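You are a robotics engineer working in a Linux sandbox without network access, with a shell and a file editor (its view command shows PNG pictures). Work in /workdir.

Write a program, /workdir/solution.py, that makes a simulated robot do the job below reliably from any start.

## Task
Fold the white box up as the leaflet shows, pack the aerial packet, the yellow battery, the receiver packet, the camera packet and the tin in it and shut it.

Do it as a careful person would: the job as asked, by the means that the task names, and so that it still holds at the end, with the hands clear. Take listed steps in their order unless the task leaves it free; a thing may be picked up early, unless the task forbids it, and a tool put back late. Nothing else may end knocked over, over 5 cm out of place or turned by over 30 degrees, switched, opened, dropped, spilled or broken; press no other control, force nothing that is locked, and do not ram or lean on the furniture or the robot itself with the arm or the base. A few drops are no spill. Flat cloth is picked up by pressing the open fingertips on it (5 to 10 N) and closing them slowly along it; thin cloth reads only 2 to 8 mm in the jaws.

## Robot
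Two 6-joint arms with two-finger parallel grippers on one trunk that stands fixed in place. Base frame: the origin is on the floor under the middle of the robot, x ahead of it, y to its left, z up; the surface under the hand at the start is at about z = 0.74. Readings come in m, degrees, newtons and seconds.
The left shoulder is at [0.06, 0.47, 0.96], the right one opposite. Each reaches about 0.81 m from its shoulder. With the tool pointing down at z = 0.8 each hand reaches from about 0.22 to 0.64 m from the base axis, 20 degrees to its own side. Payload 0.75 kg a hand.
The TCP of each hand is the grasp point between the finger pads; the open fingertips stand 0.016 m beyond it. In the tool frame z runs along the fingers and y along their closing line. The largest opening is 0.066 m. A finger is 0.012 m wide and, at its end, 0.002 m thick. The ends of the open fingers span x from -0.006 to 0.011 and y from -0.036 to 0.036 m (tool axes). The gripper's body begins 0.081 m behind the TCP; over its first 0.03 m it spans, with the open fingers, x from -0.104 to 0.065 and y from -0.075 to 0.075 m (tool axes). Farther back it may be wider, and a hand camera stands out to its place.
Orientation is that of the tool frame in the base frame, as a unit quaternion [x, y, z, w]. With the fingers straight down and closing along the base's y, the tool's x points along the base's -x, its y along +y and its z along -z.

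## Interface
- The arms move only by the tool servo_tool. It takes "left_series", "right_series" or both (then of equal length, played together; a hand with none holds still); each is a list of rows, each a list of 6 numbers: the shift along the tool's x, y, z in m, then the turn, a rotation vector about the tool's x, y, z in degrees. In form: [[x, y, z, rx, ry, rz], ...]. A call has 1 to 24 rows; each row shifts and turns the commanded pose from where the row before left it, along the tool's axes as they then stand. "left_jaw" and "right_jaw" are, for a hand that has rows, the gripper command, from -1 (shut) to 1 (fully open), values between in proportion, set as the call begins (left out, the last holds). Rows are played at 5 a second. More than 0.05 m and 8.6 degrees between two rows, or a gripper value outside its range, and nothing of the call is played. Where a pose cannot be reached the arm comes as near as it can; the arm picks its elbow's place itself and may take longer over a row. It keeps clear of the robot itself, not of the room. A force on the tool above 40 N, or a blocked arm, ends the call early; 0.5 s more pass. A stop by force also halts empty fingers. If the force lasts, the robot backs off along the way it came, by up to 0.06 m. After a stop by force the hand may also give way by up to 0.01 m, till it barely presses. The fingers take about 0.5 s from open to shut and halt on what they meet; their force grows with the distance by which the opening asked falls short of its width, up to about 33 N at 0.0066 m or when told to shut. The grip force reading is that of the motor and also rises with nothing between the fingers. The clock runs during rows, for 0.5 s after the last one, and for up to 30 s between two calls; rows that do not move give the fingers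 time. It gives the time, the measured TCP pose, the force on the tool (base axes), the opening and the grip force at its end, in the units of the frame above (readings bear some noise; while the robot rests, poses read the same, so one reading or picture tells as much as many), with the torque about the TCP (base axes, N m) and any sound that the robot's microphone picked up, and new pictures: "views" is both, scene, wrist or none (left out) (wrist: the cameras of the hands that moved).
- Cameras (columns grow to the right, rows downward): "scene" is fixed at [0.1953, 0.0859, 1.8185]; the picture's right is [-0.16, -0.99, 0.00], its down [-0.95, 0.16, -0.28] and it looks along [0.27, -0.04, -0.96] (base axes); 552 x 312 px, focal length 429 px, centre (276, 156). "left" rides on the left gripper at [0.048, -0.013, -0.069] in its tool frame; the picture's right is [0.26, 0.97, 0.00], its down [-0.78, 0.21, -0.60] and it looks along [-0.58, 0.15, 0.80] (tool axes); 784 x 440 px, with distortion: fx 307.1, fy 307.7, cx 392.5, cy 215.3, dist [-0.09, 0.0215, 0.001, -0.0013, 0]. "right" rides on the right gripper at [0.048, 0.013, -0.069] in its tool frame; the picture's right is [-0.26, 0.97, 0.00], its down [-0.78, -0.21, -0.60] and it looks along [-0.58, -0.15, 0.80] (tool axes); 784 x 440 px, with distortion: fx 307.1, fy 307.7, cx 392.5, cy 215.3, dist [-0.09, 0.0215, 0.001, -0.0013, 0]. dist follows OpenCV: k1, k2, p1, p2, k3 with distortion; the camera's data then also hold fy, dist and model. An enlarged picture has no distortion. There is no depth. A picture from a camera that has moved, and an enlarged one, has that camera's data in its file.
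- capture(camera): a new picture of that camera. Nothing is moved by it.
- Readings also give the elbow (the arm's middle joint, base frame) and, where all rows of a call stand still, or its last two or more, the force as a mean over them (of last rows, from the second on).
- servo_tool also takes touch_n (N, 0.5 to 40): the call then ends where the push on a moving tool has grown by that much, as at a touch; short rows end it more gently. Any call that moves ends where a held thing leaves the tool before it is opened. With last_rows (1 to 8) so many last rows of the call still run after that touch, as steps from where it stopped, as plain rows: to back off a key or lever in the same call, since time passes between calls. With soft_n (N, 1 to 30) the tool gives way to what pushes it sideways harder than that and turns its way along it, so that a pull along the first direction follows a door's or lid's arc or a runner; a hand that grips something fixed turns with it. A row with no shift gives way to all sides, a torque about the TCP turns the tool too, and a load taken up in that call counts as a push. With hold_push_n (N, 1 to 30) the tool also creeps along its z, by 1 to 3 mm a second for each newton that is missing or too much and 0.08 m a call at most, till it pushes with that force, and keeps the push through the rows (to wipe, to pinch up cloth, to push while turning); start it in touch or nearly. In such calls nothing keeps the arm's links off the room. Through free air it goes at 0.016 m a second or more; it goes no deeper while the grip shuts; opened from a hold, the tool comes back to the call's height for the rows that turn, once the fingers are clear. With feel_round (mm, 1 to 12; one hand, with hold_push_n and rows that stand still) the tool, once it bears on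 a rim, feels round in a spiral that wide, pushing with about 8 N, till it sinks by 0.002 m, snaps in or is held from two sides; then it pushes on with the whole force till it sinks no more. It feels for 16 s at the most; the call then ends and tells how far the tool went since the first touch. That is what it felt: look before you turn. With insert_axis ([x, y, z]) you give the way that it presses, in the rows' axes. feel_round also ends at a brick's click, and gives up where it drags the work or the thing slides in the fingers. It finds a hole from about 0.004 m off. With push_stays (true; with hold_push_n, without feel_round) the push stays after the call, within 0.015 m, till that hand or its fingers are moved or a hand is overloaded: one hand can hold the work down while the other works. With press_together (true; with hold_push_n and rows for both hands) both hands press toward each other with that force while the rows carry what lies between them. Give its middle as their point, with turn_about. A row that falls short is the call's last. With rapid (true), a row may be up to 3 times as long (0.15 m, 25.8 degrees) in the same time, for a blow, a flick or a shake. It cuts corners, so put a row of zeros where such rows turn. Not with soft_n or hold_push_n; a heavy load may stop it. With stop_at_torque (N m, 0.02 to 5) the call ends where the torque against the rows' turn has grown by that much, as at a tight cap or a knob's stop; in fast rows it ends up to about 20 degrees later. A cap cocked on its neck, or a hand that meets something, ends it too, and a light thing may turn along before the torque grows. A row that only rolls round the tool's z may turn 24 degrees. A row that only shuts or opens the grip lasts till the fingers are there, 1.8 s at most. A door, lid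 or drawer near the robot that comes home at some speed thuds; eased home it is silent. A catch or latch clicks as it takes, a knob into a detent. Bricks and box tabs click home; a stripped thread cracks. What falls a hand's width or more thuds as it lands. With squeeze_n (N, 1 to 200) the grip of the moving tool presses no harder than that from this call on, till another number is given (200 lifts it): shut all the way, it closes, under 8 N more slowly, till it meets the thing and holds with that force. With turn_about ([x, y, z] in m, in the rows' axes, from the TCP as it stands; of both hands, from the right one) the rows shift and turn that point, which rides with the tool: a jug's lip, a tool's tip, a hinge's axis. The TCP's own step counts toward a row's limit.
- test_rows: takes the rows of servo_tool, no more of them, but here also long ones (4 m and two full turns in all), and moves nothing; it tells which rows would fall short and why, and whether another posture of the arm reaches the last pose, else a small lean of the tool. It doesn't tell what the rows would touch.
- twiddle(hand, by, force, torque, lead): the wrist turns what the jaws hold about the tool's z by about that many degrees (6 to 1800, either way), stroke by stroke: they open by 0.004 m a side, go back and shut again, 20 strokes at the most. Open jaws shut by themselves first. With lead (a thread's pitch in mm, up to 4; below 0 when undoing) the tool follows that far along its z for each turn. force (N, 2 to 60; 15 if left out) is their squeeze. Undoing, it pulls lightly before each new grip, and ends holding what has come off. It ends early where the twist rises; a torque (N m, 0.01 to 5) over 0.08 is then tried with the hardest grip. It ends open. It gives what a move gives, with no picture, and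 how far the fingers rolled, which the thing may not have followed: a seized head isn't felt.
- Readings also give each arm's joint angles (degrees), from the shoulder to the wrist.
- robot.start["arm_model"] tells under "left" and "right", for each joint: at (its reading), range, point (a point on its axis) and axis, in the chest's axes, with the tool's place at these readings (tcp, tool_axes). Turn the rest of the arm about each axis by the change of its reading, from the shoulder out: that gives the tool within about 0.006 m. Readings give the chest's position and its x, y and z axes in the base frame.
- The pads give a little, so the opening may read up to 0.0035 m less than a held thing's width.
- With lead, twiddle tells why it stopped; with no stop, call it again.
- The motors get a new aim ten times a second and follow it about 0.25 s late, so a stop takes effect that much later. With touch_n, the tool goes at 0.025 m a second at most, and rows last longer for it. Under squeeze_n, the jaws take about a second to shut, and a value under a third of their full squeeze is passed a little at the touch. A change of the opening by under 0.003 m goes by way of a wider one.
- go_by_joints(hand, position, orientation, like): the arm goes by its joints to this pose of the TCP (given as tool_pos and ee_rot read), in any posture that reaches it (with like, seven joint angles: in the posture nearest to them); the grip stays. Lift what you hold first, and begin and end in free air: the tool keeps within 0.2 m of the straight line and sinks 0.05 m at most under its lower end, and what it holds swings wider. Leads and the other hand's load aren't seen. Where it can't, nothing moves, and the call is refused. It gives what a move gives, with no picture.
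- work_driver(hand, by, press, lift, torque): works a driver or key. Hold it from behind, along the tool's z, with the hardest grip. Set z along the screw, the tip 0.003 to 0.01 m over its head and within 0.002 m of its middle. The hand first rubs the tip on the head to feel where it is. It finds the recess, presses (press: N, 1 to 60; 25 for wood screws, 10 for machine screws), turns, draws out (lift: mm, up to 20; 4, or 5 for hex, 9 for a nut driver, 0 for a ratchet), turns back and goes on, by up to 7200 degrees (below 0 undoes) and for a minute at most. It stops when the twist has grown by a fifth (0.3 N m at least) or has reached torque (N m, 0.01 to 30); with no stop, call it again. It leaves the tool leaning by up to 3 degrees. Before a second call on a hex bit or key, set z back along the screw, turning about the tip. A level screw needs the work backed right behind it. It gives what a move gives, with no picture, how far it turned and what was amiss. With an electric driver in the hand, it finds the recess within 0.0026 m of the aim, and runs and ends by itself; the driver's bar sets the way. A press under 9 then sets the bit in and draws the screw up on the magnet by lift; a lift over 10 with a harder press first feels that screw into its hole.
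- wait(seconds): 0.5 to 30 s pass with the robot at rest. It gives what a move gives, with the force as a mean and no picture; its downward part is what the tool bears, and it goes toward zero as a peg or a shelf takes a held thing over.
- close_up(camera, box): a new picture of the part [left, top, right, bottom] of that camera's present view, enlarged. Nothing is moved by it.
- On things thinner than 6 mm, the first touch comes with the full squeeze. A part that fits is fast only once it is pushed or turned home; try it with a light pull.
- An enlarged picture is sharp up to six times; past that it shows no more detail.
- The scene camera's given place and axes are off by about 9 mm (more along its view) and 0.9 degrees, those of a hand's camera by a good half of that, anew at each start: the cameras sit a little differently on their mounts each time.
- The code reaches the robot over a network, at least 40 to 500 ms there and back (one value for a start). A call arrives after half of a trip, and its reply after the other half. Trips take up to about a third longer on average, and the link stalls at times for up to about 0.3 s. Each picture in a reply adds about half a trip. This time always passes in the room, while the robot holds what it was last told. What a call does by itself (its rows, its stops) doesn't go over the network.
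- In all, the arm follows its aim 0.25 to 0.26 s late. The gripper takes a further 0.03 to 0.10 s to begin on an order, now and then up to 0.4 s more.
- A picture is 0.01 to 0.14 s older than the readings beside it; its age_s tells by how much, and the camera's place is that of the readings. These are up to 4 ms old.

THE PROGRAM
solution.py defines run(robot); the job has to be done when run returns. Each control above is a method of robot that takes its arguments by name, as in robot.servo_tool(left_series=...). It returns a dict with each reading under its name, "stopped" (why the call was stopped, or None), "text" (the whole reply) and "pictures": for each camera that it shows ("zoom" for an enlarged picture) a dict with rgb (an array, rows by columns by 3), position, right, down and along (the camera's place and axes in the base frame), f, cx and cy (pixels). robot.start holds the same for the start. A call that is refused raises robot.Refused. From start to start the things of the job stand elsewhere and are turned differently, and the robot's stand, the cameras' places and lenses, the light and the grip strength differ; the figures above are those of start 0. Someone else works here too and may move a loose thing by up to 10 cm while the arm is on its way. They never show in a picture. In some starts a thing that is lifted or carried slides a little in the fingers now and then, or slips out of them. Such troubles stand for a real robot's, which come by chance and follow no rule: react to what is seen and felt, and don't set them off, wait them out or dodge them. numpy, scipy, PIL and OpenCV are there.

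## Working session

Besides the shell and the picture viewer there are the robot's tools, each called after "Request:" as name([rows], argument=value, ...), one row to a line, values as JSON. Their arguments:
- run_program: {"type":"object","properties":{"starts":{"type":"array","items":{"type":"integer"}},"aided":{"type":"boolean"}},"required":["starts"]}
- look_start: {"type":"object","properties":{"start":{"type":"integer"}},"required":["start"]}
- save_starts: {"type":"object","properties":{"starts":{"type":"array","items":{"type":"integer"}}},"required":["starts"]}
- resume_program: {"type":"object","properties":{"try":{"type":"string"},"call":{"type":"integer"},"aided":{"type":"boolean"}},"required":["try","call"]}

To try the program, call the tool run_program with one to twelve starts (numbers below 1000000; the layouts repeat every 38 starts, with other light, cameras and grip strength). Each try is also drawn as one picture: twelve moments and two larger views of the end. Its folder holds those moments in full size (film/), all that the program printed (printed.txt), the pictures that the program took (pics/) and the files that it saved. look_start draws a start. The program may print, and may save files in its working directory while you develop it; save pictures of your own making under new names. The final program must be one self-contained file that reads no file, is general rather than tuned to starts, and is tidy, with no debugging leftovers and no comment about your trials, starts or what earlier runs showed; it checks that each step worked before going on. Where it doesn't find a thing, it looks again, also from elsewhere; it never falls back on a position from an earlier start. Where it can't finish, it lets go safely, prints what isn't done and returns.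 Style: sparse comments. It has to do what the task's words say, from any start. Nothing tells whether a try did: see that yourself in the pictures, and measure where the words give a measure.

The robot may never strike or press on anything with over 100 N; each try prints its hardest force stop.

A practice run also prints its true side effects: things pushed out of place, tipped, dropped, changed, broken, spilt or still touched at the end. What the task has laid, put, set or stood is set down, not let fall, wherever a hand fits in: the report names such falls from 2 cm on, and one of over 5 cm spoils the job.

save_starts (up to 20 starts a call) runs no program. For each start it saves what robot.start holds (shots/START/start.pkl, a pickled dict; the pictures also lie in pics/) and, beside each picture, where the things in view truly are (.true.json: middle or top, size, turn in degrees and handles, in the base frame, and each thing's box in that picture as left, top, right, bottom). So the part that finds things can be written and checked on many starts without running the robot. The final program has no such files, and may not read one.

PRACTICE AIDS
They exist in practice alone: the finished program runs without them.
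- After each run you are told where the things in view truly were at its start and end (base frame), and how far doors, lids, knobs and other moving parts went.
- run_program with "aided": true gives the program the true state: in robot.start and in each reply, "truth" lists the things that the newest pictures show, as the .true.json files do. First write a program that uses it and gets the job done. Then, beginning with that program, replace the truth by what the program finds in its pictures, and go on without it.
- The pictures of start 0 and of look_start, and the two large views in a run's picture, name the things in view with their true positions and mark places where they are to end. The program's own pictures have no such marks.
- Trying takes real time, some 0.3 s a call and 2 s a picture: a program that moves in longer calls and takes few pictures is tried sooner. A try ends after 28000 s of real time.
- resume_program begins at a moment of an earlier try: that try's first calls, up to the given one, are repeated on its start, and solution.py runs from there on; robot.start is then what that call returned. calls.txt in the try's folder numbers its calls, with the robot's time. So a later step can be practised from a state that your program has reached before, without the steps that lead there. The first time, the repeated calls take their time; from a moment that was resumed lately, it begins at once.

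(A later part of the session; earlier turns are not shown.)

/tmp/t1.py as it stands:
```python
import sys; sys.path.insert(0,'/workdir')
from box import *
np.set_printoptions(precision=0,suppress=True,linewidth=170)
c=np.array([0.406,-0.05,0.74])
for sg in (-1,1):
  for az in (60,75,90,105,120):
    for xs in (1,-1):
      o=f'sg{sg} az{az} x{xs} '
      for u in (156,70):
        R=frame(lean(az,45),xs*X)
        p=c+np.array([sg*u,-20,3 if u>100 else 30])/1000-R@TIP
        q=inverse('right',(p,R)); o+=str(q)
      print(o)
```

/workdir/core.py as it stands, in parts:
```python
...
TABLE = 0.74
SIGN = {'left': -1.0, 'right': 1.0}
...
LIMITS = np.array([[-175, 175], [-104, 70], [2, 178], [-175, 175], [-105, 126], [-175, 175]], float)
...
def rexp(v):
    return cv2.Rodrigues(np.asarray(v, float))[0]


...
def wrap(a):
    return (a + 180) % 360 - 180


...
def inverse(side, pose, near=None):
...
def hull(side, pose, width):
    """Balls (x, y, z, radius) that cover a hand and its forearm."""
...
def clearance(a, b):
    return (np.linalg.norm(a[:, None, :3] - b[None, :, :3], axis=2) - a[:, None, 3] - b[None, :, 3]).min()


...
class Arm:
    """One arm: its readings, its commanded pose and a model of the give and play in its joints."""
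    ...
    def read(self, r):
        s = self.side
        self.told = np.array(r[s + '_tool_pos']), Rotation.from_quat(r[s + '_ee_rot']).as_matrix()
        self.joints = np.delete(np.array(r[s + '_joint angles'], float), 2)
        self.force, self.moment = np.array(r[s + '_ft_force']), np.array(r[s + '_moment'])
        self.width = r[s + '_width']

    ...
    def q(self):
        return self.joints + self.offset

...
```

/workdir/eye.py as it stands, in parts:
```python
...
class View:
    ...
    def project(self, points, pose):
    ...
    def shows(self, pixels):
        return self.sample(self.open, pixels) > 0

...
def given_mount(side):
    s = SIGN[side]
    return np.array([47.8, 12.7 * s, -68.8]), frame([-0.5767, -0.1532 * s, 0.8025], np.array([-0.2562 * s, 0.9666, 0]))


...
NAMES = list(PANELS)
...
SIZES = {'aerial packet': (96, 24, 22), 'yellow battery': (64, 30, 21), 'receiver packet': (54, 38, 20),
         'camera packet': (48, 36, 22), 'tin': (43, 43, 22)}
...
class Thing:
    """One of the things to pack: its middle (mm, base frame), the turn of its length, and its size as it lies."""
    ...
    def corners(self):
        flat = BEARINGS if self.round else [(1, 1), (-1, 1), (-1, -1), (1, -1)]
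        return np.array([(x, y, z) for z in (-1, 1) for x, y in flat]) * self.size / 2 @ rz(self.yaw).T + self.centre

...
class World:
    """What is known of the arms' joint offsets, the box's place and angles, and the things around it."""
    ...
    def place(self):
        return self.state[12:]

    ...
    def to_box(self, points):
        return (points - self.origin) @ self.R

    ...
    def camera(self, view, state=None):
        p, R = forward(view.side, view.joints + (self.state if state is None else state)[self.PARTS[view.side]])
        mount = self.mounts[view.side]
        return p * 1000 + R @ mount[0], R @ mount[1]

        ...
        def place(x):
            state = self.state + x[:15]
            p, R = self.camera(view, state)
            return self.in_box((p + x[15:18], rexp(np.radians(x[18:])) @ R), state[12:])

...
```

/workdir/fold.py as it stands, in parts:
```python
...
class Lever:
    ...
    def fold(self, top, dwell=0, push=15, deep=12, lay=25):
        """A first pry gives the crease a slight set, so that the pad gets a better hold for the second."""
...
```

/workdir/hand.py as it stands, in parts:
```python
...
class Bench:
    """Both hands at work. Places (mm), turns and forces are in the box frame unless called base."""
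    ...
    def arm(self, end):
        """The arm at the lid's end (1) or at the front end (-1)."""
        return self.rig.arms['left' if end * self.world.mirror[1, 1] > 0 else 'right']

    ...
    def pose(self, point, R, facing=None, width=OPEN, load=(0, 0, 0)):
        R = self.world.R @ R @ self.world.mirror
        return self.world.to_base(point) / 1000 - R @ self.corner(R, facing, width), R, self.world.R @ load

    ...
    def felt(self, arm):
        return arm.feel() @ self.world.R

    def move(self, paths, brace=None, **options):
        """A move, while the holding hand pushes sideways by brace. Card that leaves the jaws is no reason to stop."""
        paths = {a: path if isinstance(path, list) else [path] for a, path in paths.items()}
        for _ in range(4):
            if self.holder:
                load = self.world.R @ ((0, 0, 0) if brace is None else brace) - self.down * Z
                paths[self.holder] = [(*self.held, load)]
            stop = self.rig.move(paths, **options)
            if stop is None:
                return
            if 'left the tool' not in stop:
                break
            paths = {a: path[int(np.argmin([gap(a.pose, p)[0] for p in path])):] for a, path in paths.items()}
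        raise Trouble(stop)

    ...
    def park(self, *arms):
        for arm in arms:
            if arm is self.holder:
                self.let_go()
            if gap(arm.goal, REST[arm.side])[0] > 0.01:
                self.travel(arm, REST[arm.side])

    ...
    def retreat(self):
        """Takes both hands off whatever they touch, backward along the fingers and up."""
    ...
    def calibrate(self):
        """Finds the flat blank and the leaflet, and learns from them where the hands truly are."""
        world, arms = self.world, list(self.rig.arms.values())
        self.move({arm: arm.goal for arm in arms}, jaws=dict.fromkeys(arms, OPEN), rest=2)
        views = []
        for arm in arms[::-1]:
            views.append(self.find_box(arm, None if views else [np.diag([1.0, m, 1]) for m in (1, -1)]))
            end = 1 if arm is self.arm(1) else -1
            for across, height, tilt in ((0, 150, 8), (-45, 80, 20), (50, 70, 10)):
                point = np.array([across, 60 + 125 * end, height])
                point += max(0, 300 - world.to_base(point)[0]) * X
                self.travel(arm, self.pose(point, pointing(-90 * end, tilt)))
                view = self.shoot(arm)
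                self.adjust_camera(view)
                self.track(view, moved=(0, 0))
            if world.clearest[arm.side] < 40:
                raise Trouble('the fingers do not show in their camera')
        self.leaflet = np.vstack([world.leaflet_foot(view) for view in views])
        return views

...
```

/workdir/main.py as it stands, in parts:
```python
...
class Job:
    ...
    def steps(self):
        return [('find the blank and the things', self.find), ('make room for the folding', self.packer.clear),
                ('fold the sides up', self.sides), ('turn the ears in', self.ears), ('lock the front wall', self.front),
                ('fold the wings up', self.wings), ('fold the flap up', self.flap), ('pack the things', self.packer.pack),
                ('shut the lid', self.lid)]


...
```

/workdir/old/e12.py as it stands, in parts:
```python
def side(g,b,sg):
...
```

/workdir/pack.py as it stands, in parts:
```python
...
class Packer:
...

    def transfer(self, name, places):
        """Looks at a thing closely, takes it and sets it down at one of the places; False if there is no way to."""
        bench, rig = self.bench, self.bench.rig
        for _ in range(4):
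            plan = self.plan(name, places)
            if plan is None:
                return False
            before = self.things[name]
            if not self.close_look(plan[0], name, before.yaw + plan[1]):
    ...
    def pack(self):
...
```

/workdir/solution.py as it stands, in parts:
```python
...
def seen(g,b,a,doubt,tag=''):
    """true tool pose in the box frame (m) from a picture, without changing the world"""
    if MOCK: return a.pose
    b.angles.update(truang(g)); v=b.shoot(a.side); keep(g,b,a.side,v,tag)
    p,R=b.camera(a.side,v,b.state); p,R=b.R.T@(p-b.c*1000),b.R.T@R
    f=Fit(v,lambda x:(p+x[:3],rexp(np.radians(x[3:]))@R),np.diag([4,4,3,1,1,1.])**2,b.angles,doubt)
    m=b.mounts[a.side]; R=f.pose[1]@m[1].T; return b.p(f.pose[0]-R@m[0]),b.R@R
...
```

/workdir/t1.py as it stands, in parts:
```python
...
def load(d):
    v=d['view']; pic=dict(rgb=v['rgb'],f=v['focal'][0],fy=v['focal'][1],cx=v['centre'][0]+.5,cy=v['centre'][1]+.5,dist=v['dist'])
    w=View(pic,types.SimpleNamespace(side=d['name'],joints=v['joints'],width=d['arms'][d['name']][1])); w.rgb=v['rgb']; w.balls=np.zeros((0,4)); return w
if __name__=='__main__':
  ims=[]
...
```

```bash
cd /workdir && cat dev.py mock.py off.py; ls old runs | head -120; nproc; free -g
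```

```text
import pickle,os
np.set_printoptions(precision=1,suppress=True,linewidth=170)
def tipof(a): return a.pose[0]+a.pose[1]@TIP
def at(p,R,y=0.0): return (np.array(p,float)-R@(TIP+[0,y,0]),R)
def ang(g,name):
    v=[t['now'] for t in g.reply['truth'] if t['name']=='white box '+name]
    return v[0] if v else None
def forced(a,pose,F):
    return (pose[0],pose[1],np.array(F,float))
def padpose(p,R,n,w=0.066):
    """pose that puts the lowest corner of the pad facing n at p"""
    y=-np.sign(R[:,1]@n)*w/2
    x=0.003+0.005*np.clip(-R[2,0]*10,-1,1)
    return (np.array(p,float)-R@np.array([x,y,0.016]),R)
def padof(a,n,w=0.066):
    return a.pose[0]-padpose([0,0,0],a.pose[1],n,w)[0]
def angs(g): return ' '.join(f"{t['name'][10:].replace('left','N').replace('right','F').replace(' ','_')}={t['now']:.0f}" for t in g.reply['truth'] if 'now' in t and abs(t['now'])>0.4)
def boxs(g):
    b=[t for t in g.reply['truth'] if t['name']=='white box']
    return f"{[round(v*1000) for v in b[0]['centre']]} {b[0]['yaw']:.0f} {b[0]['tilt']}" if b else ''
def I(v): return '['+' '.join(f'{x:.0f}' for x in v)+']'
TN={'front':'front wall','rim':'wall top','inner':'inner wall','back':'back wall','lid':'lid','flap':'lid flap'}
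for _a,_b in (('near','left'),('far','right')):
    for _c,_d in (('side','side'),('front ear','front ear'),('back ear','back ear'),('wing','lid wing')): TN[_a+' '+_c]=_b+' '+_d
def tpose(b,p,R,w=None,n=None):
    """box-frame tip (or pad facing n, opening w mm) -> world pose"""
    R=b.R@R@b.mirror
    if n is None: return (b.p(p)-R@TIP,R)
    return padpose(b.p(p),R,b.R@n,w/1000)
def jawv(w): return w/33-1
def park(g,*arms):
    for a in arms:
        up=(a.goal[0]+[0,0,max(0,0.90-a.goal[0][2])],a.goal[1])
        g.move({a:up})
    for a in arms:
        g.travel(a,REST[a.side])
def held(b,a,side=(0,0,0)): return forced(a,a.held,-a.down*Z+b.R@np.array(side,float))
def brace(g,b,a,side):
    g.move({a:held(b,a,side)},step=0.005,free=False)
def press(g,b,a,p,R,F=25,z=3):
    R=b.R@R
    g.move({a:[at(b.p([p[0],p[1],70]),R),at(b.p([p[0],p[1],z+7]),R)]},jaws={a:-1})
    for h in np.arange(z+3,z-8,-1.5):
        g.move({a:at(b.p([p[0],p[1],h]),R)},free=False)
        if a.force[2]>6: break
    a.held=a.goal; a.down=12; o=f'press z={b.inv(tipof(a))[2]:.1f}'
    for i in range(5):
        brace(g,b,a,(0,0,0)); o+=f' {a.down:.0f}:{I(b.R.T@a.force)}{I(b.R.T@a.feel())}'
        if a.force[2]>F-2 or MOCK: break
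        a.down+=0.7*(F-a.force[2])
    print(o)
def unpress(g,b,a,h=70):
    g.move({a:[a.held,(a.held[0]+[0,0,h/1000],a.held[1])]},step=0.02)
def padrot(out,shovel,tilt,along):
    """tool whose closing line crosses an edge; it leans outward by shovel and points toward along by tilt"""
    out=np.array(out,float); along=np.array(along,float)
    Q=spin(np.cross(Z,out),shovel)
    return Q@frame(along*sin(tilt)-Z*cos(tilt),-along)

MOCK=not os.getcwd().startswith('/workdir/runs') and os.path.exists('mock.py')
SHOTS=[]
def truebox(g):
    t=[t for t in g.reply['truth'] if t['name']=='white box'][0]; return np.array([t['centre'][0]*1000,t['centre'][1]*1000,(t['yaw']+90)%180-90])
def truang(g): return {k:ang(g,v) for k,v in TN.items() if ang(g,v) is not None}
def keep(g,b,name,v,tag):
    SHOTS.append(dict(tag=tag,name=name,view={k:x for k,x in v.__dict__.items() if k!='soft'},state=b.state.copy(),cover=b.cover.copy(),mounts=dict(b.mounts),angles=dict(b.angles),truth=truang(g),box=truebox(g) if any(t['name']=='white box' for t in g.reply['truth']) else None,
        things=g.reply.get('truth'),mirror=b.mirror,arms={k:(a.joints,a.width) for k,a in g.arms.items()}))
    pickle.dump(SHOTS,open('shots.pkl','wb'))
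def look(g,b,name,moved=(2,0.7),doubt=None,tag=''):
    if MOCK: return
    b.angles.update(truang(g)); b.loosen(*moved); v=b.shoot(name); keep(g,b,name,v,tag); f=b.fit(name,v,doubt); b.accept(f); return f
class Loud(Rig):
    def take(s,r):
        if r['stopped']: print('!!',r['t'],r['stopped'][:90])
        for l in r['text'].split('\n'):
            if 'click' in l or 'thud' in l or 'out of reach' in l: print('>>',l[:110])
        return Rig.take(s,r)
def begin(robot,start):
    g=Loud(robot); b=World(g); b.state[18:]=truebox(g); b.loosen(4,1); path=f'/workdir/cal/{start}.pkl'
    if MOCK: return g,b
    if os.path.exists(path):
        state,b.cover,b.mounts,off=pickle.load(open(path,'rb')); b.state=np.r_[state[:18],truebox(g)+off]; b.loosen(0.5,0.3)
        for k,a in g.arms.items(): a.correct(b.state[b.PARTS[k]])
        b.angles.update(truang(g)); return g,b
    park(g,*g.arms.values())
    for k,a in g.arms.items():
        e=-SIGN[k]; y=65+e*65
        for p,R in (([-60,y+e*60,80],frame(lean(-90*e,20),e*Y)),([40,y+e*60,70],frame(lean(-90*e,10),e*Y)),([0,y+e*60,130],frame(-Z,-X))):
            g.jump(a,tpose(b,p,R)); v=b.shoot(k)
            if k not in b.mounts: b.mounts[k]=find_mount(v,k,a.width)
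            b.accept(b.fit(k,v))
        park(g,a)
    b.accept(b.fit('scene',b.shoot('scene')))
    print('cal',b.state); pickle.dump((b.state,b.cover,b.mounts,b.state[18:]-truebox(g)),open(path,'wb')); return g,b
def seen(g,b,a,doubt,tag=''):
    """true tool pose in the box frame (m) from a picture, without changing the world"""
    if MOCK: return a.pose
    b.angles.update(truang(g)); v=b.shoot(a.side); keep(g,b,a.side,v,tag)
    p,R=b.camera(a.side,v,b.state); p,R=b.R.T@(p-b.c*1000),b.R.T@R
    f=Fit(v,lambda x:(p+x[:3],rexp(np.radians(x[3:]))@R),np.diag([4,4,3,1,1,1.])**2,b.angles,doubt)
    m=b.mounts[a.side]; R=f.pose[1]@m[1].T; return b.p(f.pose[0]-R@m[0]),b.R@R
"""dry run of solution.py on a purely kinematic stand-in: python3 mock.py START [-v]"""
import types,sys,pickle,json,runpy,io,contextlib
from core import *
SEEN=set()
class Refused(Exception): pass
class Mock:
    Refused=Refused
    def __init__(s,n):
        s.start=pickle.load(open(f'shots/{n}/start.pkl','rb')); s.T=json.load(open(f'shots/{n}/pics/000_scene.true.json'))['things']; s.start['truth']=s.T
        s.a={h:types.SimpleNamespace(pose=Arm(h,s.start).pose,q=Arm(h,s.start).q,width=0.066) for h in SIGN}; s.t=0; s.n=0; s.pics=0
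    def rep(s,stopped=None):
        r=dict(s.start); s.n+=1; r['t']=s.t; r['stopped']=stopped; r['text']='t:'
        for h,a in s.a.items():
            r[h+'_tool_pos']=list(a.pose[0]); r[h+'_ee_rot']=list(Rotation.from_matrix(a.pose[1]).as_quat()); r[h+'_joint angles']=list(np.insert(a.q,2,0)); r[h+'_width']=a.width; r[h+'_ft_force']=[0,0,10.0*((a.pose[0]+a.pose[1]@TIP)[2]<TABLE+0.004)]
        return r
    def chk(s,h):
        a=s.a[h]; q=inverse(h,a.pose,a.q); w=[]
        if q is None: w.append('unreachable')
        else:
            if (q<LIMITS[:,0]+2).any() or (q>LIMITS[:,1]-2).any(): w.append(f'limit {q.round()}')
            if abs(q-a.q).max()>35 and s.servo: w.append(f'singular {q.round()}')
            if q[2]<36: w.append(f'stretched {q[2]:.0f}')
            a.q=q
        B={k:hull(k,x.pose,x.width) for k,x in s.a.items()}; c=clearance(B['left'],B['right'])
        if c<0.008: w.append(f'hands {c*1000:.0f}')
        b=B[h][:8]
        if (b[:,2]-b[:,3]).min()<TABLE+0.003: w.append('table')
        bb=B[h]; d=np.hypot(np.maximum(bb[:,0]-0.175,0),np.maximum(bb[:,2]-0.835,0))-bb[:,3]
        if d.min()<0.006: w.append(f'platform {d.min()*1000:.0f}')
        key=(s.n,h,tuple(x.split()[0] for x in w))
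        if w and key not in SEEN: sys.stderr.write(f'  call {s.n} {h} {w}\n')
        SEEN.add(key)
    def servo_tool(s,**k):
        s.servo=True; n=0
        for i in range(24):
            for h,a in s.a.items():
                rows=k.get(h+'_series') or []
                if h+'_jaw' in k: a.width=0.033*(k[h+'_jaw']+1)
                if i<len(rows):
                    n=i+1; r=np.array(rows[i]); assert np.linalg.norm(r[:3])<=0.05 and np.linalg.norm(r[3:])<=8.6
                    a.pose=(a.pose[0]+a.pose[1]@r[:3],a.pose[1]@rexp(np.radians(r[3:]))); s.chk(h)
                    if 'touch_n' in k and (a.pose[0]+a.pose[1]@TIP)[2]<TABLE+0.002: s.t+=1+.2*n; return s.rep('touch')
        s.t+=.8+.2*n; s.pics+=k.get('views','none')!='none'
        return s.rep()
    def go_by_joints(s,hand,position,orientation,like=None):
        s.servo=False; a=s.a[hand]; a.pose=(np.array(position),Rotation.from_quat(orientation).as_matrix()); a.q=inverse(hand,a.pose) if inverse(hand,a.pose) is not None else a.q; s.chk(hand); s.t+=2; return s.rep()
    def wait(s,seconds): s.t+=seconds; return s.rep()
    def capture(s,camera): s.pics+=1; return s.rep()
    def close_up(s,camera,box): s.pics+=1; r=s.rep(); r['pictures']=dict(r['pictures'],zoom=r['pictures'][camera]); return r
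m=Mock(int(sys.argv[1])); f=runpy.run_path('solution.py')['run']
with contextlib.redirect_stdout(sys.stdout if '-v' in sys.argv else io.StringIO()): f(m)
print('mock ok: calls',m.n,'time',round(m.t),'pictures',m.pics)
"""offline helpers"""
import sys,pickle
from eye import *
np.set_printoptions(precision=1,suppress=True,linewidth=190)
FLAT={k:0.0 for k in NAMES}
def draw(f,scale=1):
    o=cv2.resize(f.view.rgb[...,::-1],None,fx=scale,fy=scale,interpolation=cv2.INTER_CUBIC)
    for u,h in zip(f.pixels,f.hits): cv2.circle(o,(int((u[0]+.5)*scale),int((u[1]+.5)*scale)),1+(scale>1),(0,200,0) if h else (0,0,255),-1)
    return o
def grid(ims,cols,scale=1,name='v/a.png'):
    ims=[cv2.resize(i,None,fx=scale,fy=scale,interpolation=cv2.INTER_AREA) for i in ims]
    while len(ims)%cols: ims.append(ims[0]*0)
    cv2.imwrite(name,np.vstack([np.hstack(ims[i:i+cols]) for i in range(0,len(ims),cols)]))
old:
a1.py
a2.py
a3.py
a4.py
a5.py
box.py
core.py
dev.py
e1.py
e10.py
e11.py
e12.py
e13.py
e14.py
e15.py
e16.py
e17.py
e18.py
e19.py
e2.py
e20.py
e25.py
e26.py
e27.py
e3.py
e4.py
e5.py
e6.py
e7.py
e8.py
e9.py
eye.py
f1.py
f2.py
flat.py
kin.py
lay.py
ortho.py

runs:
003_start0
004_start0
005_start0
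006_start0
007_start0
008_start0
009_start14
009_start22
010_start22
011_start22
012_start22
013_start22
014_start22
015_start0
016_start0
017_start0
018_start0
019_start0
020_start9
021_start9
022_start0
023_start9
024_start0
025_start9
026_start9
027_start9
028_start47
028_start9
029_start9
030_start9
031_start9
032_start9
033_start9
034_start9
035_start9
036_start9
037_start9
038_start9
039_start9
040_start9
041_start9
042_start9
043_start9
044_start9
045_start9
046_start9
047_start9
048_start9
049_start9
050_start9
051_start9
052_start9
053_start9
054_start12
054_start24
054_start26
054_start28
054_start31
054_start33
054_start4
054_start6
2
               total        used        free      shared  buff/cache   available
Mem:               3           0           3           0           0           3
Swap:              0           0           0
```

```bash
cd /workdir && python3 - <<'E'
import pickle, json
s=pickle.load(open('shots/9/start.pkl','rb'))
for k,v in s.items():
    if k=='pictures':
        for c,p in v.items(): print(c,{a:(b.shape if hasattr(b,'shape') and b.ndim>1 else b) for a,b in p.items()})
    elif k!='arm_model': print(k,str(v)[:400])
print(open('shots/9/pics/000_scene.true.json').read()[:3000])
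E
ls shots/9 shots/9/pics; ls runs/053_start9; head -20 runs/053_start9/calls.txt; tail -5 runs/053_start9/calls.txt
```

```text
stopped None
text t: 0.0
left_tool_pos: [0.4186, 0.2177, 0.9709]
left_ee_rot: [0.001, 1.0, 0.003, -0.004]
left_ft_force: [-0.5, 0.3, -0.1]
left_moment: [-0.03, -0.02, 0.01]
left_width: 0.066
left_grasp_force: 0.1
left_joint angles: [35.1, 17.4, 0.0, 83.8, -0.1, 79.5, 35.0]
left_elbow: [0.1799, 0.3862, 1.229]
right_tool_pos: [0.3235, -0.1434, 1.0227]
right_ee_rot: [-0.001, 1.0, -0.004, -0.004]
right_ft_force: [0.2, 
t 0.0
left_tool_pos [0.4186, 0.2177, 0.9709]
left_ee_rot [0.001, 1.0, 0.003, -0.004]
left_ft_force [-0.5, 0.3, -0.1]
left_moment [-0.03, -0.02, 0.01]
left_width 0.066
left_grasp_force 0.1
left_joint angles [35.1, 17.4, 0.0, 83.8, -0.1, 79.5, 35.0]
left_elbow [0.1799, 0.3862, 1.229]
right_tool_pos [0.3235, -0.1434, 1.0227]
right_ee_rot [-0.001, 1.0, -0.004, -0.004]
right_ft_force [0.2, -0.2, 0.4]
right_moment [-0.03, 0.02, 0.03]
right_width 0.066
right_grasp_force 0.1
right_joint angles [51.1, 12.4, 0.0, 81.1, 0.0, 87.2, 51.0]
right_elbow [0.137, -0.375, 1.24]
chest position [0.0, 0.0002, 0.9601]
chest axes [[1.0, 0.0, 0.0], [0.0, 1.0, 0.0], [0.0, 0.0, 1.0]]
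scene {'position': array([-0.0349,  0.1553,  2.1609]), 'right': array([-0.2548, -0.967 ,  0.    ]), 'down': array([-0.928 ,  0.2446, -0.2812]), 'along': array([ 0.2719, -0.0717, -0.9597]), 'f': 428.6, 'cx': 276.0, 'cy': 156.0, 'age_s': 0.081, 'rgb': (312, 552, 3)}
right {'position': array([ 0.2766, -0.1314,  1.0915]), 'right': array([ 0.2561,  0.9666, -0.0106]), 'down': array([ 0.7801, -0.2002,  0.5927]), 'along': array([ 0.5707, -0.1601, -0.8053]), 'f': 307.1, 'cx': 392.5, 'cy': 215.3, 'fy': 307.7, 'dist': array([-0.09  ,  0.0215,  0.001 , -0.0013,  0.    ]), 'model': 'radial', 'age_s': 0.081, 'rgb': (440, 784, 3)}
left {'position': array([0.3714, 0.2046, 1.0402]), 'right': array([-0.2527,  0.9675,  0.0099]), 'down': array([0.782 , 0.1983, 0.591 ]), 'along': array([ 0.5698,  0.157 , -0.8066]), 'f': 307.1, 'cx': 392.5, 'cy': 215.3, 'fy': 307.7, 'dist': array([-0.09  ,  0.0215,  0.001 , -0.0013,  0.    ]), 'model': 'radial', 'age_s': 0.101, 'rgb': (440, 784, 3)}
{"time_s": 0.0, "things": [{"name": "white box", "centre": [0.406, -0.065, 0.741], "size": [0.203, 0.163, 0.003], "yaw": -5.0, "tilt": 0, "foot_top_z": [0.74, 0.743], "box": [277, 110, 335, 172]}, {"name": "aerial packet", "centre": [0.555, 0.364, 0.751], "size": [0.096, 0.024, 0.022], "yaw": 133.0, "tilt": 0, "foot_top_z": [0.74, 0.762], "box": [163, 117, 184, 144]}, {"name": "white box inside", "top": [0.407, -0.064, 0.743], "size": [0.176, 0.126], "yaw": -5.0}, {"name": "yellow battery", "centre": [0.314, -0.41, 0.75], "size": [0.067, 0.03, 0.021], "yaw": 108.0, "tilt": 0, "foot_top_z": [0.74, 0.761], "box": [400, 130, 420, 147]}, {"name": "receiver packet", "centre": [0.301, 0.372, 0.75], "size": [0.054, 0.038, 0.02], "yaw": -95.0, "tilt": 0, "foot_top_z": [0.74, 0.76], "box": [178, 194, 196, 209]}, {"name": "camera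 packet", "centre": [0.367, 0.508, 0.751], "size": [0.048, 0.036, 0.022], "yaw": -70.0, "tilt": 0, "foot_top_z": [0.74, 0.762]}, {"name": "tin", "centre": [0.48, -0.374, 0.751], "size": [0.043, 0.043, 0.022], "yaw": -159.0, "tilt": 0, "foot_top_z": [0.74, 0.762], "box": [380, 92, 391, 100]}, {"name": "white box lid flap", "centre": [0.432, 0.236, 0.741], "handles": [[0.433, 0.248, 0.741]], "moves": "turns", "axis": [1.0, -0.08, 0.0], "pivot": [0.43, 0.216, 0.741], "now": 0.0, "shut_open": [90.0, 0.0], "box": [210, 131, 228, 180]}, {"name": "white box lid", "centre": [0.424, 0.14, 0.741], "moves": "turns", "axis": [1.0, -0.08, 0.0], "pivot": [0.417, 0.064, 0.741], "now": 0.0, "shut_open": [90.0, 0.0], "box": [221, 121, 273, 182]}, {"name": "white box left lid wing", "centre": [0.309, 0.153, 0.741], "handles": [[0.296, 0.165, 0.741]], "moves": "turns", "axis": [0.08, 1.0, 0.0], "pivot": [0.327, 0.149, 0.741], "now": 0.0, "shut_open": [90.0, 0.0], "box": [231, 174, 272, 192]}, {"name": "white box right lid wing", "centre": [0.539, 0.134, 0.741], "handles": [[0.554, 0.143, 0.741]], "moves": "turns", "axis": [-0.08, -1.0, 0.0], "pivot": [0.52, 0.132, 0.741], "now": 0.0, "shut_open": [90.0, 0.0], "box": [225, 113, 262, 125]}, {"name": "white box left front ear", "centre": [0.272, -0.162, 0.741], "handles": [[0.28, -0.185, 0.741]], "moves": "turns", "axis": [-1.0, 0.08, 0.0], "pivot": [0.274, -0.133, 0.741], "now": -0.0, "shut_open": [90.0, 0.0], "box": [334, 162, 353, 177]}, {"name": "white box back wall", "centre": [0.415, 0.04, 0.741], "moves": "turns", "axis": [1.0, -0.08, 0.0], "pivot": [0.413, 0.016, 0.741], "now": -0.0, "shut_open": [90.0, 0.0], "box": [263, 117, 288, 175]}, {"name": "white box front wall", "centre": [0.397, -0.171, 0.741], "moves": "turns", "axis": [-1.0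, 0.08, 0.0], "pivot": [0.4, -0.147, 0.741], "now": -0.0, "shut_open": [90.0, 0.0], "box": [322, 107, 349, 164]}, {"name": "white box wall top", "centre": [0.395, -0.198, 0.741], "moves": "turns", "axis": [-1.0, 0.08, 0.0], "pivot": [0.395, -0.194, 0.741], "now": -0.0, "shut_open": [90.0, 0.0], "box": [337, 112, 350, 161]}, {"name": "white box left side", "centre":
shots/9:
pics
start.pkl

shots/9/pics:
000_left.json
000_left.png
000_left.true.json
000_right.json
000_right.png
000_right.true.json
000_scene.json
000_scene.png
000_scene.true.json
calls.txt
film
film.png
pics
printed.txt
shots.pkl
solution.py
1 2.4 s go_by_joints
2 4.2 s servo_tool
3 5.1 s servo_tool
4 5.9 s servo_tool
5 6.7 s servo_tool
6 7.5 s servo_tool
7 8.5 s servo_tool
8 9.7 s servo_tool
9 10.7 s servo_tool
10 11.4 s servo_tool
11 13.2 s go_by_joints
12 14.6 s servo_tool
13 15.7 s wait
14 15.8 s capture
15 17.7 s servo_tool
16 18.7 s servo_tool
17 19.7 s servo_tool
18 20.5 s servo_tool
19 21.2 s servo_tool
20 22.0 s servo_tool
524 732.0 s servo_tool
525 732.7 s servo_tool
526 734.5 s go_by_joints
527 736.3 s go_by_joints
528 766.9 s wait
```

```bash
cd /workdir && df -h . | tail -1; du -sh runs; ls runs/054_start4 runs/054_start4/pics; python3 - <<'E'
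import json
for n in (9,24,26):
    T=json.load(open(f'shots/{n}/pics/000_scene.true.json'))
    print([k for k in T], [t['name'] for t in T['things']])
    print([t for t in T['things'] if 'white' not in t['name'] and t['name'] not in ('tin',) and 'packet' not in t['name'] and 'battery' not in t['name']])
E
cat lay2.py; cat t2.py
```

```text
/dev/vda        252G  2.2G   79G   3% /
591M	runs
runs/054_start4:
calls.txt
film
film.png
pics
printed.txt
shots.pkl
solution.py

runs/054_start4/pics:
000_left.json
000_left.png
000_right.json
000_right.png
000_scene.json
000_scene.png
008_left.json
008_left.png
011_left.json
011_left.png
016_right.json
016_right.png
019_right.json
019_right.png
024_left.json
024_left.png
028_left.json
028_left.png
033_right.json
033_right.png
036_right.json
036_right.png
['time_s', 'things'] ['white box', 'aerial packet', 'white box inside', 'yellow battery', 'receiver packet', 'camera packet', 'tin', 'white box lid flap', 'white box lid', 'white box left lid wing', 'white box right lid wing', 'white box left front ear', 'white box back wall', 'white box front wall', 'white box wall top', 'white box left side']
[]
['time_s', 'things'] ['white box', 'aerial packet', 'white box inside', 'yellow battery', 'receiver packet', 'camera packet', 'white box right front ear', 'white box inner wall', 'white box back wall', 'white box wall top', 'white box lid', 'white box front wall', 'white box right back ear', 'white box right lid wing', 'white box left back ear', 'white box right side']
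[]
['time_s', 'things'] ['white box', 'aerial packet', 'white box inside', 'yellow battery', 'receiver packet', 'camera packet', 'tin', 'white box lid', 'white box left lid wing', 'white box lid flap', 'white box back wall', 'white box left back ear', 'white box right lid wing', 'white box right front ear', 'white box right back ear', 'white box front wall']
[]
import json,pickle,sys
from eye import *
ims=[]; S=0.005
for n in range(38):
    s=pickle.load(open(f'shots/{n}/start.pkl','rb')); v=View(s['pictures']['scene'])
    ys=np.arange(0.7,-0.7,-S); xs=np.arange(0.9,0.1,-S)
    P=np.stack(np.broadcast_arrays(xs[:,None],ys[None,:],0.74),-1); uv=v.project(P,v.pose).astype(np.float32)
    o=cv2.remap(v.rgb[...,::-1].copy(),uv[...,0],uv[...,1],cv2.INTER_LINEAR)
    f=lambda x,y:(int((0.7-y)/S),int((0.9-x)/S))
    T={}
    for c in ('scene','left','right'): T.update({t['name']:t for t in json.load(open(f'shots/{n}/pics/000_{c}.true.json'))['things']})
    b=T['white box']
    for pn in PANELS.values():
        Q=np.array(pn[3])/1000@rz(b['yaw'])[:2,:2].T+b['centre'][:2]; cv2.polylines(o,[np.array([f(*q) for q in Q])],True,(255,0,255),1)
    for k in ('aerial packet','yellow battery','receiver packet','camera packet','tin'):
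        if k in T: cv2.circle(o,f(*T[k]['centre'][:2]),7,(0,255,255),1)
    cv2.putText(o,str(n),(5,20),0,0.7,(0,255,0),2); ims.append(o)
while len(ims)%5: ims.append(ims[0]*0)
G=np.vstack([np.hstack(ims[i:i+5]) for i in range(0,len(ims),5)])
cv2.imwrite('v/a.png',G)
from t1 import *
for n in (4,6,12,24,26,28,31):
    S=pickle.load(open(f'runs/054_start{n}/shots.pkl','rb')); b=World(types.SimpleNamespace(arms={})); V=[load(d) for d in S]
    T={t['name']:t for d in S for t in d['things']}; b.mounts=S[-1]['mounts']; b.state[:12]=S[-1]['state'][:12]
    for d,v in zip(S,V):
        v.mask_fingers(b.mounts[v.side])
        if d['tag']=='A': b.tints[v.side]=v.table_colour()
    for d,v in zip(S,V):
        t0=time.time(); o=[]
        for k,t in b.spot_things(v).items():
            e=t.centre-np.array(T[k]['centre'])*1000 if k in T else np.zeros(3)
            o.append(f"{k[:3]} {t.misfit:.1f} [{e[0]:.0f} {e[1]:.0f}] {(t.yaw-T[k]['yaw']+90)%180-90:.0f}"+('*' if t.size[1]<t.size[2] else ''))
        if o: print(n,v.side[0],d['tag'],' | '.join(o),round(time.time()-t0,1))
```

```bash
cd /workdir && mv dev.py f1.py f2.py e2?.py e30.py mock.py off.py t1.py t2.py lay2.py old/ 2>/dev/null; mkdir -p ck
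cat > mk.sh <<'E'
#!/bin/bash
# joins the modules (and any further files) into solution.py
cd /workdir
cat core.py box.py eye.py hand.py fold.py pack.py main.py "$@" | grep -v -E '^from (core|box|eye|hand|fold|pack|main|dev) import' > solution.py; python3 -m py_compile solution.py
E
cat > dev.py <<'E'
from main import *
import pickle,os,hashlib,traceback,time,copy
np.set_printoptions(precision=1,suppress=True,linewidth=200)
CFG=dict(stop=None,first=None,true_angles=False,verbose=1)
exec(open('/workdir/cfg.py').read())
def I(v): return '['+' '.join(f'{x:.0f}' for x in np.ravel(v))+']'
def short(k): return ''.join(w[0] for w in k.split()).upper() if ' ' in k else k
class Spy:
    def __init__(s,robot):
        s.robot,s.Refused,s.start=robot,robot.Refused,robot.start; s.n=0; s.last=robot.start; s.t=robot.start['t']; s.truth=robot.start.get('truth') or []; s.log=open('log.txt','w'); s.shots=[]; s.job=None; s.fmax=0
    def say(s,*a,loud=False):
        line=f'{s.n:4d} '+' '.join(str(x) for x in a); s.log.write(line+'\n'); s.log.flush()
        if loud: print(line)
    def __getattr__(s,name):
        def call(**k):
            try: r=getattr(s.robot,name)(**k)
            except s.Refused as e:
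                s.n+=1; s.say('REFUSED',name,str(e)[:150],loud=True); raise
            s.n+=1
            if 't' in r: s.last=r; s.t=r['t']
            if r.get('truth'): s.truth=r['truth']
            if r.get('stopped'): s.say('!!',r['stopped'][:100],loud='left the tool' not in r['stopped'])
            for l in r['text'].split('\n'):
                if 'heard' in l or 'out of reach' in l: s.say('>>',l[:140],loud=True)
            return r
        return call
    def names(s):
        flip=s.job.bench.world.mirror[1,1]<0
        TN={'front':'front wall','rim':'wall top','inner':'inner wall','back':'back wall','lid':'lid','flap':'lid flap'}
        for a,b in (('near','right' if flip else 'left'),('far','left' if flip else 'right')):
            for c,d in (('side','side'),('front ear','front ear'),('back ear','back ear'),('wing','lid wing')): TN[a+' '+c]=b+' '+d
        return TN
    def angles(s):
        now={t['name'][10:]:t['now'] for t in s.truth if 'now' in t}
        return {k:now[v] for k,v in s.names().items() if v in now}
    def box(s):
        for t in s.truth:
            if t['name']=='white box': return np.array([t['centre'][0]*1000,t['centre'][1]*1000,(t['yaw']+90)%180-90])
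    def key(s): return '/workdir/ck/'+hashlib.md5(repr([round(s.last['t'],1),np.round(s.last['left_tool_pos'],3).tolist(),np.round(s.last['right_tool_pos'],3).tolist()]).encode()).hexdigest()[:12]+'.pkl'
    def save(s,what):
        j=s.job; b=j.bench; w=b.world; b.rig.wait(0.5)
        st=dict(n=s.n,stage=s.stage,world={k:v for k,v in vars(w).items() if k not in('rig','things')},things={k:(t.name,t.centre,t.yaw,t.size) for k,t in w.things.items()},
            bench={k:(v.side if isinstance(v,Arm) else v) for k,v in vars(b).items() if k not in('rig','world')},arms={k:vars(a) for k,a in b.rig.arms.items()},
            job={k:v for k,v in vars(j).items() if k not in ('bench','packer','angles')})
        pickle.dump(st,open(s.key(),'wb')); s.say('CK',what,f't={s.t:.0f}'); pickle.dump(s.shots,open('shots.pkl','wb'))
    def load(s):
        st=pickle.load(open(s.key(),'rb')); j=s.job; b=j.bench; w=b.world; s.n=st['n']
        w.angles.update(st['world'].pop('angles')); vars(w).update(st['world']); w.things.update({k:Thing(*t) for k,t in st['things'].items()})
        vars(b).update(st['bench']); b.holder=b.rig.arms.get(b.holder); vars(j).update(st['job'])
        for k,a in b.rig.arms.items(): vars(a).update(st['arms'][k])
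        return st['stage']
SPY=None
def after(cls,name):
    def deco(f):
        old=getattr(cls,name)
        def new(self,*a,**k):
            r=old(self,*a,**k); f(self,r,*a,**k); return r
        setattr(cls,name,new)
    return deco
def before(cls,name):
    def deco(f):
        old=getattr(cls,name)
        def new(self,*a,**k):
            f(self,*a,**k); return old(self,*a,**k)
        setattr(cls,name,new)
    return deco
def angs(d): return ' '.join(f'{short(k)}={v:.0f}' for k,v in d.items() if abs(v)>0.5)
@after(Bench,'shoot')
def _(b,v,arm):
    w=b.world; caller=[f.name for f in traceback.extract_stack()[:-2] if f.name not in('new','<lambda>')][-3:]
    SPY.shots.append(copy.deepcopy(dict(n=SPY.n,side=v.side,joints=v.joints,width=v.width,balls=v.balls,caller=caller,world={k:x for k,x in vars(w).items() if k not in('rig','things')},truth=SPY.truth,angles=SPY.angles(),box=SPY.box())))
    SPY.say('shot',v.side[0],'/'.join(caller),'true',angs(SPY.angles()))
@after(World,'fit')
def _(w,f,view,*a,**k):
    if CFG['verbose']>1: SPY.say(f'  fit {f.share:.2f} {f.count}')
@after(World,'accept')
def _(w,r,f):
    T=SPY.angles(); tb=SPY.box()
    SPY.say(f'  accept {f.share:.2f} {f.count} place',w.place,'err',w.place-tb if tb is not None else '',' '.join(f'{short(k)}={w.angles[k]:.0f}'+(f'({T[k]:.0f})' if k in T else '') for k in f.free))
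@after(Bench,'track')
def _(b,r,*a,**k):
    if not r: SPY.say('  TRACK FAILED',loud=True)
@after(Bench,'survey')
def _(b,r,end,target,*names,**k):
    T=SPY.angles(); w=b.world
    SPY.say('survey',' '.join(f'{short(k)}={w.angles[k]:.0f}'+(f'({T[k]:.0f})' if k in T else '') for k in names),loud=True)
    if CFG['true_angles']: w.angles.update(T)
@before(Bench,'slide')
def _(b,goal): SPY.say('slide',b.world.place,'->',goal)
@after(Bench,'hold')
def _(b,r,arm,*a,**k): SPY.say('hold',arm.side[0],I(b.where(arm)),'down',round(b.down),I(b.felt(arm)))
@after(Bench,'move')
def _(b,r,paths,*a,**k):
    if CFG['verbose']: SPY.say('   ',' | '.join(f"{x.side[0]} {I(b.where(x))} w{1000*x.width:.0f} F{I(b.felt(x))} raw{np.linalg.norm(x.force):.0f}" for x in b.rig.arms.values() if x in paths or x is b.holder),angs(SPY.angles()))
@after(Lever,'pry')
def _(l,r,*a): SPY.say('pry',l.name,a,r,f'turned {l.turned:.0f} push {l.push:.0f}',angs(SPY.angles()),loud=not r)
@after(Packer,'note')
def _(p,seen,view):
    T={t['name']:t for t in SPY.truth}
    SPY.say('  things',' | '.join(f"{k[:3]} {I(t.centre[:2])}{t.yaw:.0f}"+(f" e{I(t.centre[:2]-1000*np.array(T[k]['centre'][:2]))}{wrap(2*(t.yaw-T[k]['yaw']))/2:.0f}" if k in T else '')+'*'*int(t.size[1]<t.size[2]) for k,t in seen.items()))
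@after(Packer,'transfer')
def _(p,r,name,*a,**k): SPY.say('transfer',name,r,I(p.world.to_box(p.things[name].centre)),loud=True)
@before(Job,'ensure')
def _(j,done,*a,**k):
    if not done(): SPY.save('ensure')
@before(Packer,'attempt')
def _(p,*a,**k): SPY.save('attempt')
def run(robot):
    global SPY
    SPY=spy=Spy(robot); spy.job=job=Job(spy); steps=job.steps(); i=0
    if robot.start['t']>0.5: i=spy.load()
    if CFG['first'] is not None: i=CFG['first']
    try:
        for spy.stage in range(i,len(steps) if CFG['stop'] is None else CFG['stop']):
            spy.say('==',steps[spy.stage][0],f't={spy.t:.0f}',loud=True)
            if spy.stage: spy.save('stage')
            steps[spy.stage][1]()
        spy.stage+=1; spy.save('end'); spy.say('DONE',f't={spy.t:.0f}',loud=True)
    except Exception as e:
        spy.say('FAILED',repr(e),' < '.join(f'{f.name}:{f.lineno}' for f in traceback.extract_tb(e.__traceback__)[::-1] if f.name not in('new','<lambda>')),loud=True)
        if MOCK and not isinstance(e,Trouble): raise
    pickle.dump(spy.shots,open('shots.pkl','wb'))
    job.bench.retreat(); job.bench.park(*job.bench.rig.arms.values())
MOCK=False
E
cat > cfg.py <<'E'
CFG.update(stop=None,true_angles=True)
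E
cat > mock.py <<'E'
"""dry run on a kinematic stand-in, vision bypassed: python3 mock.py START... [-v]"""
import types,sys,json,io,contextlib
import dev
from dev import *
dev.MOCK=True; CFG.update(stop=None,first=None,true_angles=False)
class Refused(Exception): pass
LEAF={26:525}
def layout(n):
    T={}
    for c in ('left','right','scene'): T.update({t['name']:t for t in json.load(open(f'/workdir/shots/{n}/pics/000_{c}.true.json'))['things']})
    T.update(json.load(open('/workdir/extra.json')).get(str(n),{}))
    return T
class Mock:
    Refused=Refused
    def __init__(s,n):
        s.start=pickle.load(open(f'/workdir/shots/{n}/start.pkl','rb')); s.T=layout(n); s.num=n; s.seen=set()
        s.a={h:types.SimpleNamespace(pose=Arm(h,s.start).pose,q=Arm(h,s.start).q,width=0.066) for h in SIGN}; s.t=0; s.n=0; s.pics=0
    def rep(s):
        r=dict(s.start); s.n+=1; r['t']=s.t; r['stopped']=None; r['text']='t:'
        for h,a in s.a.items():
            r[h+'_tool_pos']=list(a.pose[0]); r[h+'_ee_rot']=list(Rotation.from_matrix(a.pose[1]).as_quat()); r[h+'_joint angles']=list(np.insert(a.q,2,0)); r[h+'_width']=a.width
        return r
    def chk(s,h):
        a=s.a[h]; q=inverse(h,a.pose,a.q); w=[]
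        if q is None: w.append('unreachable')
        else:
            if (q<LIMITS[:,0]+2).any() or (q>LIMITS[:,1]-2).any(): w.append(f'limit {I(q)}')
            if abs(q-a.q).max()>35 and s.servo: w.append(f'singular {I(q)}')
            if q[2]<36: w.append(f'stretched {q[2]:.0f}')
            a.q=q
        B={k:hull(k,x.pose,x.width) for k,x in s.a.items()}; c=clearance(B['left'],B['right'])
        if c<0.008: w.append(f'hands {c*1000:.0f}')
        b=B[h][:8]
        if (b[:,2]-b[:,3]).min()<TABLE+0.003: w.append('table')
        bb=B[h]; d=np.hypot(np.maximum(bb[:,0]-0.175,0),np.maximum(bb[:,2]-0.835,0))-bb[:,3]
        if d.min()<0.006: w.append(f'platform {d.min()*1000:.0f}')
        if not w: return
        where=[f'{f.name}:{f.lineno}' for f in traceback.extract_stack() if f.filename.split('/')[-1] in('fold.py','pack.py','hand.py') and f.name not in('move','press','go','<lambda>')][-3:]
        key=(tuple(where),h,tuple(x.split()[0] for x in w))
        if key not in s.seen: sys.stderr.write(f'  {s.num}: call {s.n} {h} {w} {where}\n')
        s.seen.add(key)
    def servo_tool(s,**k):
        s.servo=True; n=0
        for i in range(24):
            for h,a in s.a.items():
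                rows=k.get(h+'_series') or []
                if h+'_jaw' in k:
                    a.width=0.033*(k[h+'_jaw']+1)
                    f=[f for f,_ in traceback.walk_stack(None) if f.f_code.co_name=='transfer' and 'width' in f.f_locals] if a.width<0.001 and i==0 else []
                    if f: a.width=f[0].f_locals['width']/1000; k.pop(h+'_jaw')
                if i<len(rows):
                    n=i+1; r=np.array(rows[i]); assert np.linalg.norm(r[:3])<=0.05 and np.linalg.norm(r[3:])<=8.6
                    a.pose=(a.pose[0]+a.pose[1]@r[:3],a.pose[1]@rexp(np.radians(r[3:]))); s.chk(h)
        s.t+=.8+.2*n
        return s.rep()
    def go_by_joints(s,hand,position,orientation,like=None):
        s.servo=False; a=s.a[hand]; a.pose=(np.array(position),Rotation.from_quat(orientation).as_matrix()); a.q=inverse(hand,a.pose) if inverse(hand,a.pose) is not None else a.q; s.chk(hand); s.t+=2; return s.rep()
    def wait(s,seconds): s.t+=seconds; return s.rep()
    def capture(s,camera): s.pics+=1; return s.rep()
Arm.lag=lambda s,q,h:np.zeros(6); Arm.STIFFNESS=np.full(6,1e9); Arm.feel=lambda s,p=None:-s.load
Spy.save=lambda s,w:None
def fit(w,view,doubt=None,angles=None,guess=None):
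    a={**w.angles,**(angles or {})}
    return types.SimpleNamespace(good=True,share=1,count=100,change=np.zeros(21),cover=np.eye(21),angles=a,free=[],spread={k:1 for k in NAMES})
World.fit=fit
def scan(w,view,names,*a,**k):
    f=fit(w,view)
    for k in names:
        if f.angles[k]>45: f.angles[k]={'front':90,'rim':80,'inner':100,'flap':52,'back':88,'lid':92}.get(k,85)
    return f
World.scan=scan
def search(w,view):
    if M.found: return w.place.copy()
    b=M.T['white box']; return np.array([b['centre'][0]*1000,b['centre'][1]*1000,(b['yaw']+90)%180-90])
World.search=search
_fb=Bench.find_box
def fb(b,arm,mirrors=None):
    v=_fb(b,arm,[np.diag([1.,-1 if M.num in(24,30) else 1,1])]); M.found=True; return v
Bench.find_box=fb
def adj(b,v): b.world.mounts[v.side]=given_mount(v.side); b.world.clearest[v.side]=48; b.world.tints[v.side]=0
Bench.adjust_camera=adj
World.leaflet_foot=lambda w,v:np.array([(LEAF.get(M.num,590),y) for y in range(-200,120,4)],float)
def spot(w,view):
    out={}; pose=w.camera(view)
    for k in SIZES:
        if k in w.things: t=w.things[k]
        elif k in M.T: t=Thing(k,np.array(M.T[k]['centre'])*1000,M.T[k]['yaw'],SIZES[k])
        else: print('no truth for',k); t=Thing(k,(400,450 if k in list(SIZES)[::2][:2] or 'cam' in k else -450,751),0,SIZES[k])
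        if view.shows(view.project(t.corners(),pose)).all() and ((t.corners()-pose[0])@pose[1][:,2]>0).all(): out[k]=t
    return out
World.spot_things=spot
if __name__=='__main__':
    os.makedirs('/tmp/mock',exist_ok=True); os.chdir('/tmp/mock')
    for n in [int(a) for a in sys.argv[1:] if a.isdigit()]:
        M=Mock(n); M.found=False; buf=io.StringIO(); t0=time.time()
        with contextlib.redirect_stdout(sys.stdout if '-v' in sys.argv else buf): dev.run(M)
        print(n,'calls',M.n,'time',round(M.t),'pictures',M.pics,f'cpu {time.time()-t0:.0f}',[l[:150] for l in buf.getvalue().split('\n') if 'FAILED' in l or 'again' in l or 'no truth' in l][:4],'transfers',buf.getvalue().count('transfer'))
E
echo '{}' > extra.json; python3 mock.py 9 -v 2>&1 | tail -40
```

```text
   0 == find the blank and the things t=0
   5 FAILED UFuncTypeError(<ufunc 'add'>, 'same_kind', dtype('float64'), dtype('int64'), 2) calibrate:202 < find:26 < run:117
Traceback (most recent call last):
  File "/workdir/mock.py", line 96, in <module>
    with contextlib.redirect_stdout(sys.stdout if '-v' in sys.argv else buf): dev.run(M)
                                                                              ~~~~~~~^^^
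  File "/workdir/dev.py", line 117, in run
    steps[spy.stage][1]()
    ~~~~~~~~~~~~~~~~~~~^^
  File "/workdir/main.py", line 26, in find
    for view in self.bench.calibrate():
                ~~~~~~~~~~~~~~~~~~~~^^
  File "/workdir/hand.py", line 202, in calibrate
    point += max(0, 300 - world.to_base(point)[0]) * X
numpy._core._exceptions._UFuncOutputCastingError: Cannot cast ufunc 'add' output from dtype('float64') to dtype('int64') with casting rule 'same_kind'
```

```bash
cd /workdir && sed -i 's/point = np.array(\[across, 60 + 125 \* end, height\])/point = np.array([across, 60 + 125 * end, height], float)/' hand.py; python3 mock.py 9 -v 2>&1 | tail -40
```

```text
   0 == find the blank and the things t=0
  36 == make room for the folding t=36
  36 == fold the sides up t=36
  94 survey FS=85
 131 survey NS=85
 131 == turn the ears in t=198
 158 survey FS=85 FFE=85
 178 survey NS=85 NFE=85
 207 survey FS=85 FBE=85
 227 survey NS=85 NBE=85
 227 == lock the front wall t=354
 287 survey front=90 rim=80 inner=10
 319 survey front=90 rim=80 inner=10
 351 survey front=90 rim=80 inner=10
 383 survey front=90 rim=80 inner=10
 383 FAILED Trouble('it would not stay') ensure:23 < front:48 < run:117
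9 calls 387 time 610 pictures 33 cpu 4 [] transfers 0
```

```bash
cd /workdir && sed -i "s/if f.angles\[k\]>45: f.angles/if f.angles[k]>45 or k=='inner': f.angles/" mock.py; python3 mock.py 9 -v 2>&1 | tail -30
```

```text
  9: call 410 left ['hands 1'] ['fold_flap:253', 'fold:116']
  9: call 410 right ['hands 1'] ['fold_flap:253', 'fold:116']
   0 == find the blank and the things t=0
  36 == make room for the folding t=36
  36 == fold the sides up t=36
  94 survey FS=85
 131 survey NS=85
 131 == turn the ears in t=198
 158 survey FS=85 FFE=85
 178 survey NS=85 NFE=85
 207 survey FS=85 FBE=85
 227 survey NS=85 NBE=85
 227 == lock the front wall t=354
 287 survey front=90 rim=80 inner=100
 287 == fold the wings up t=449
 332 survey FW=85
 371 survey NW=85
 371 == fold the flap up t=568
 414 survey flap=52
 414 == pack the things t=625
 439 transfer aerial packet True [-7 0 14]
 464 transfer yellow battery True [56 -25 14]
 488 transfer receiver packet True [-56 -29 13]
 511 transfer camera packet True [-56 36 14]
 534 transfer tin True [56 42 14]
 537 == shut the lid t=809
 540 survey 
 606 survey back=88 lid=92
 606 DONE t=926
9 calls 607 time 928 pictures 51 cpu 10 [] transfers 0
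```

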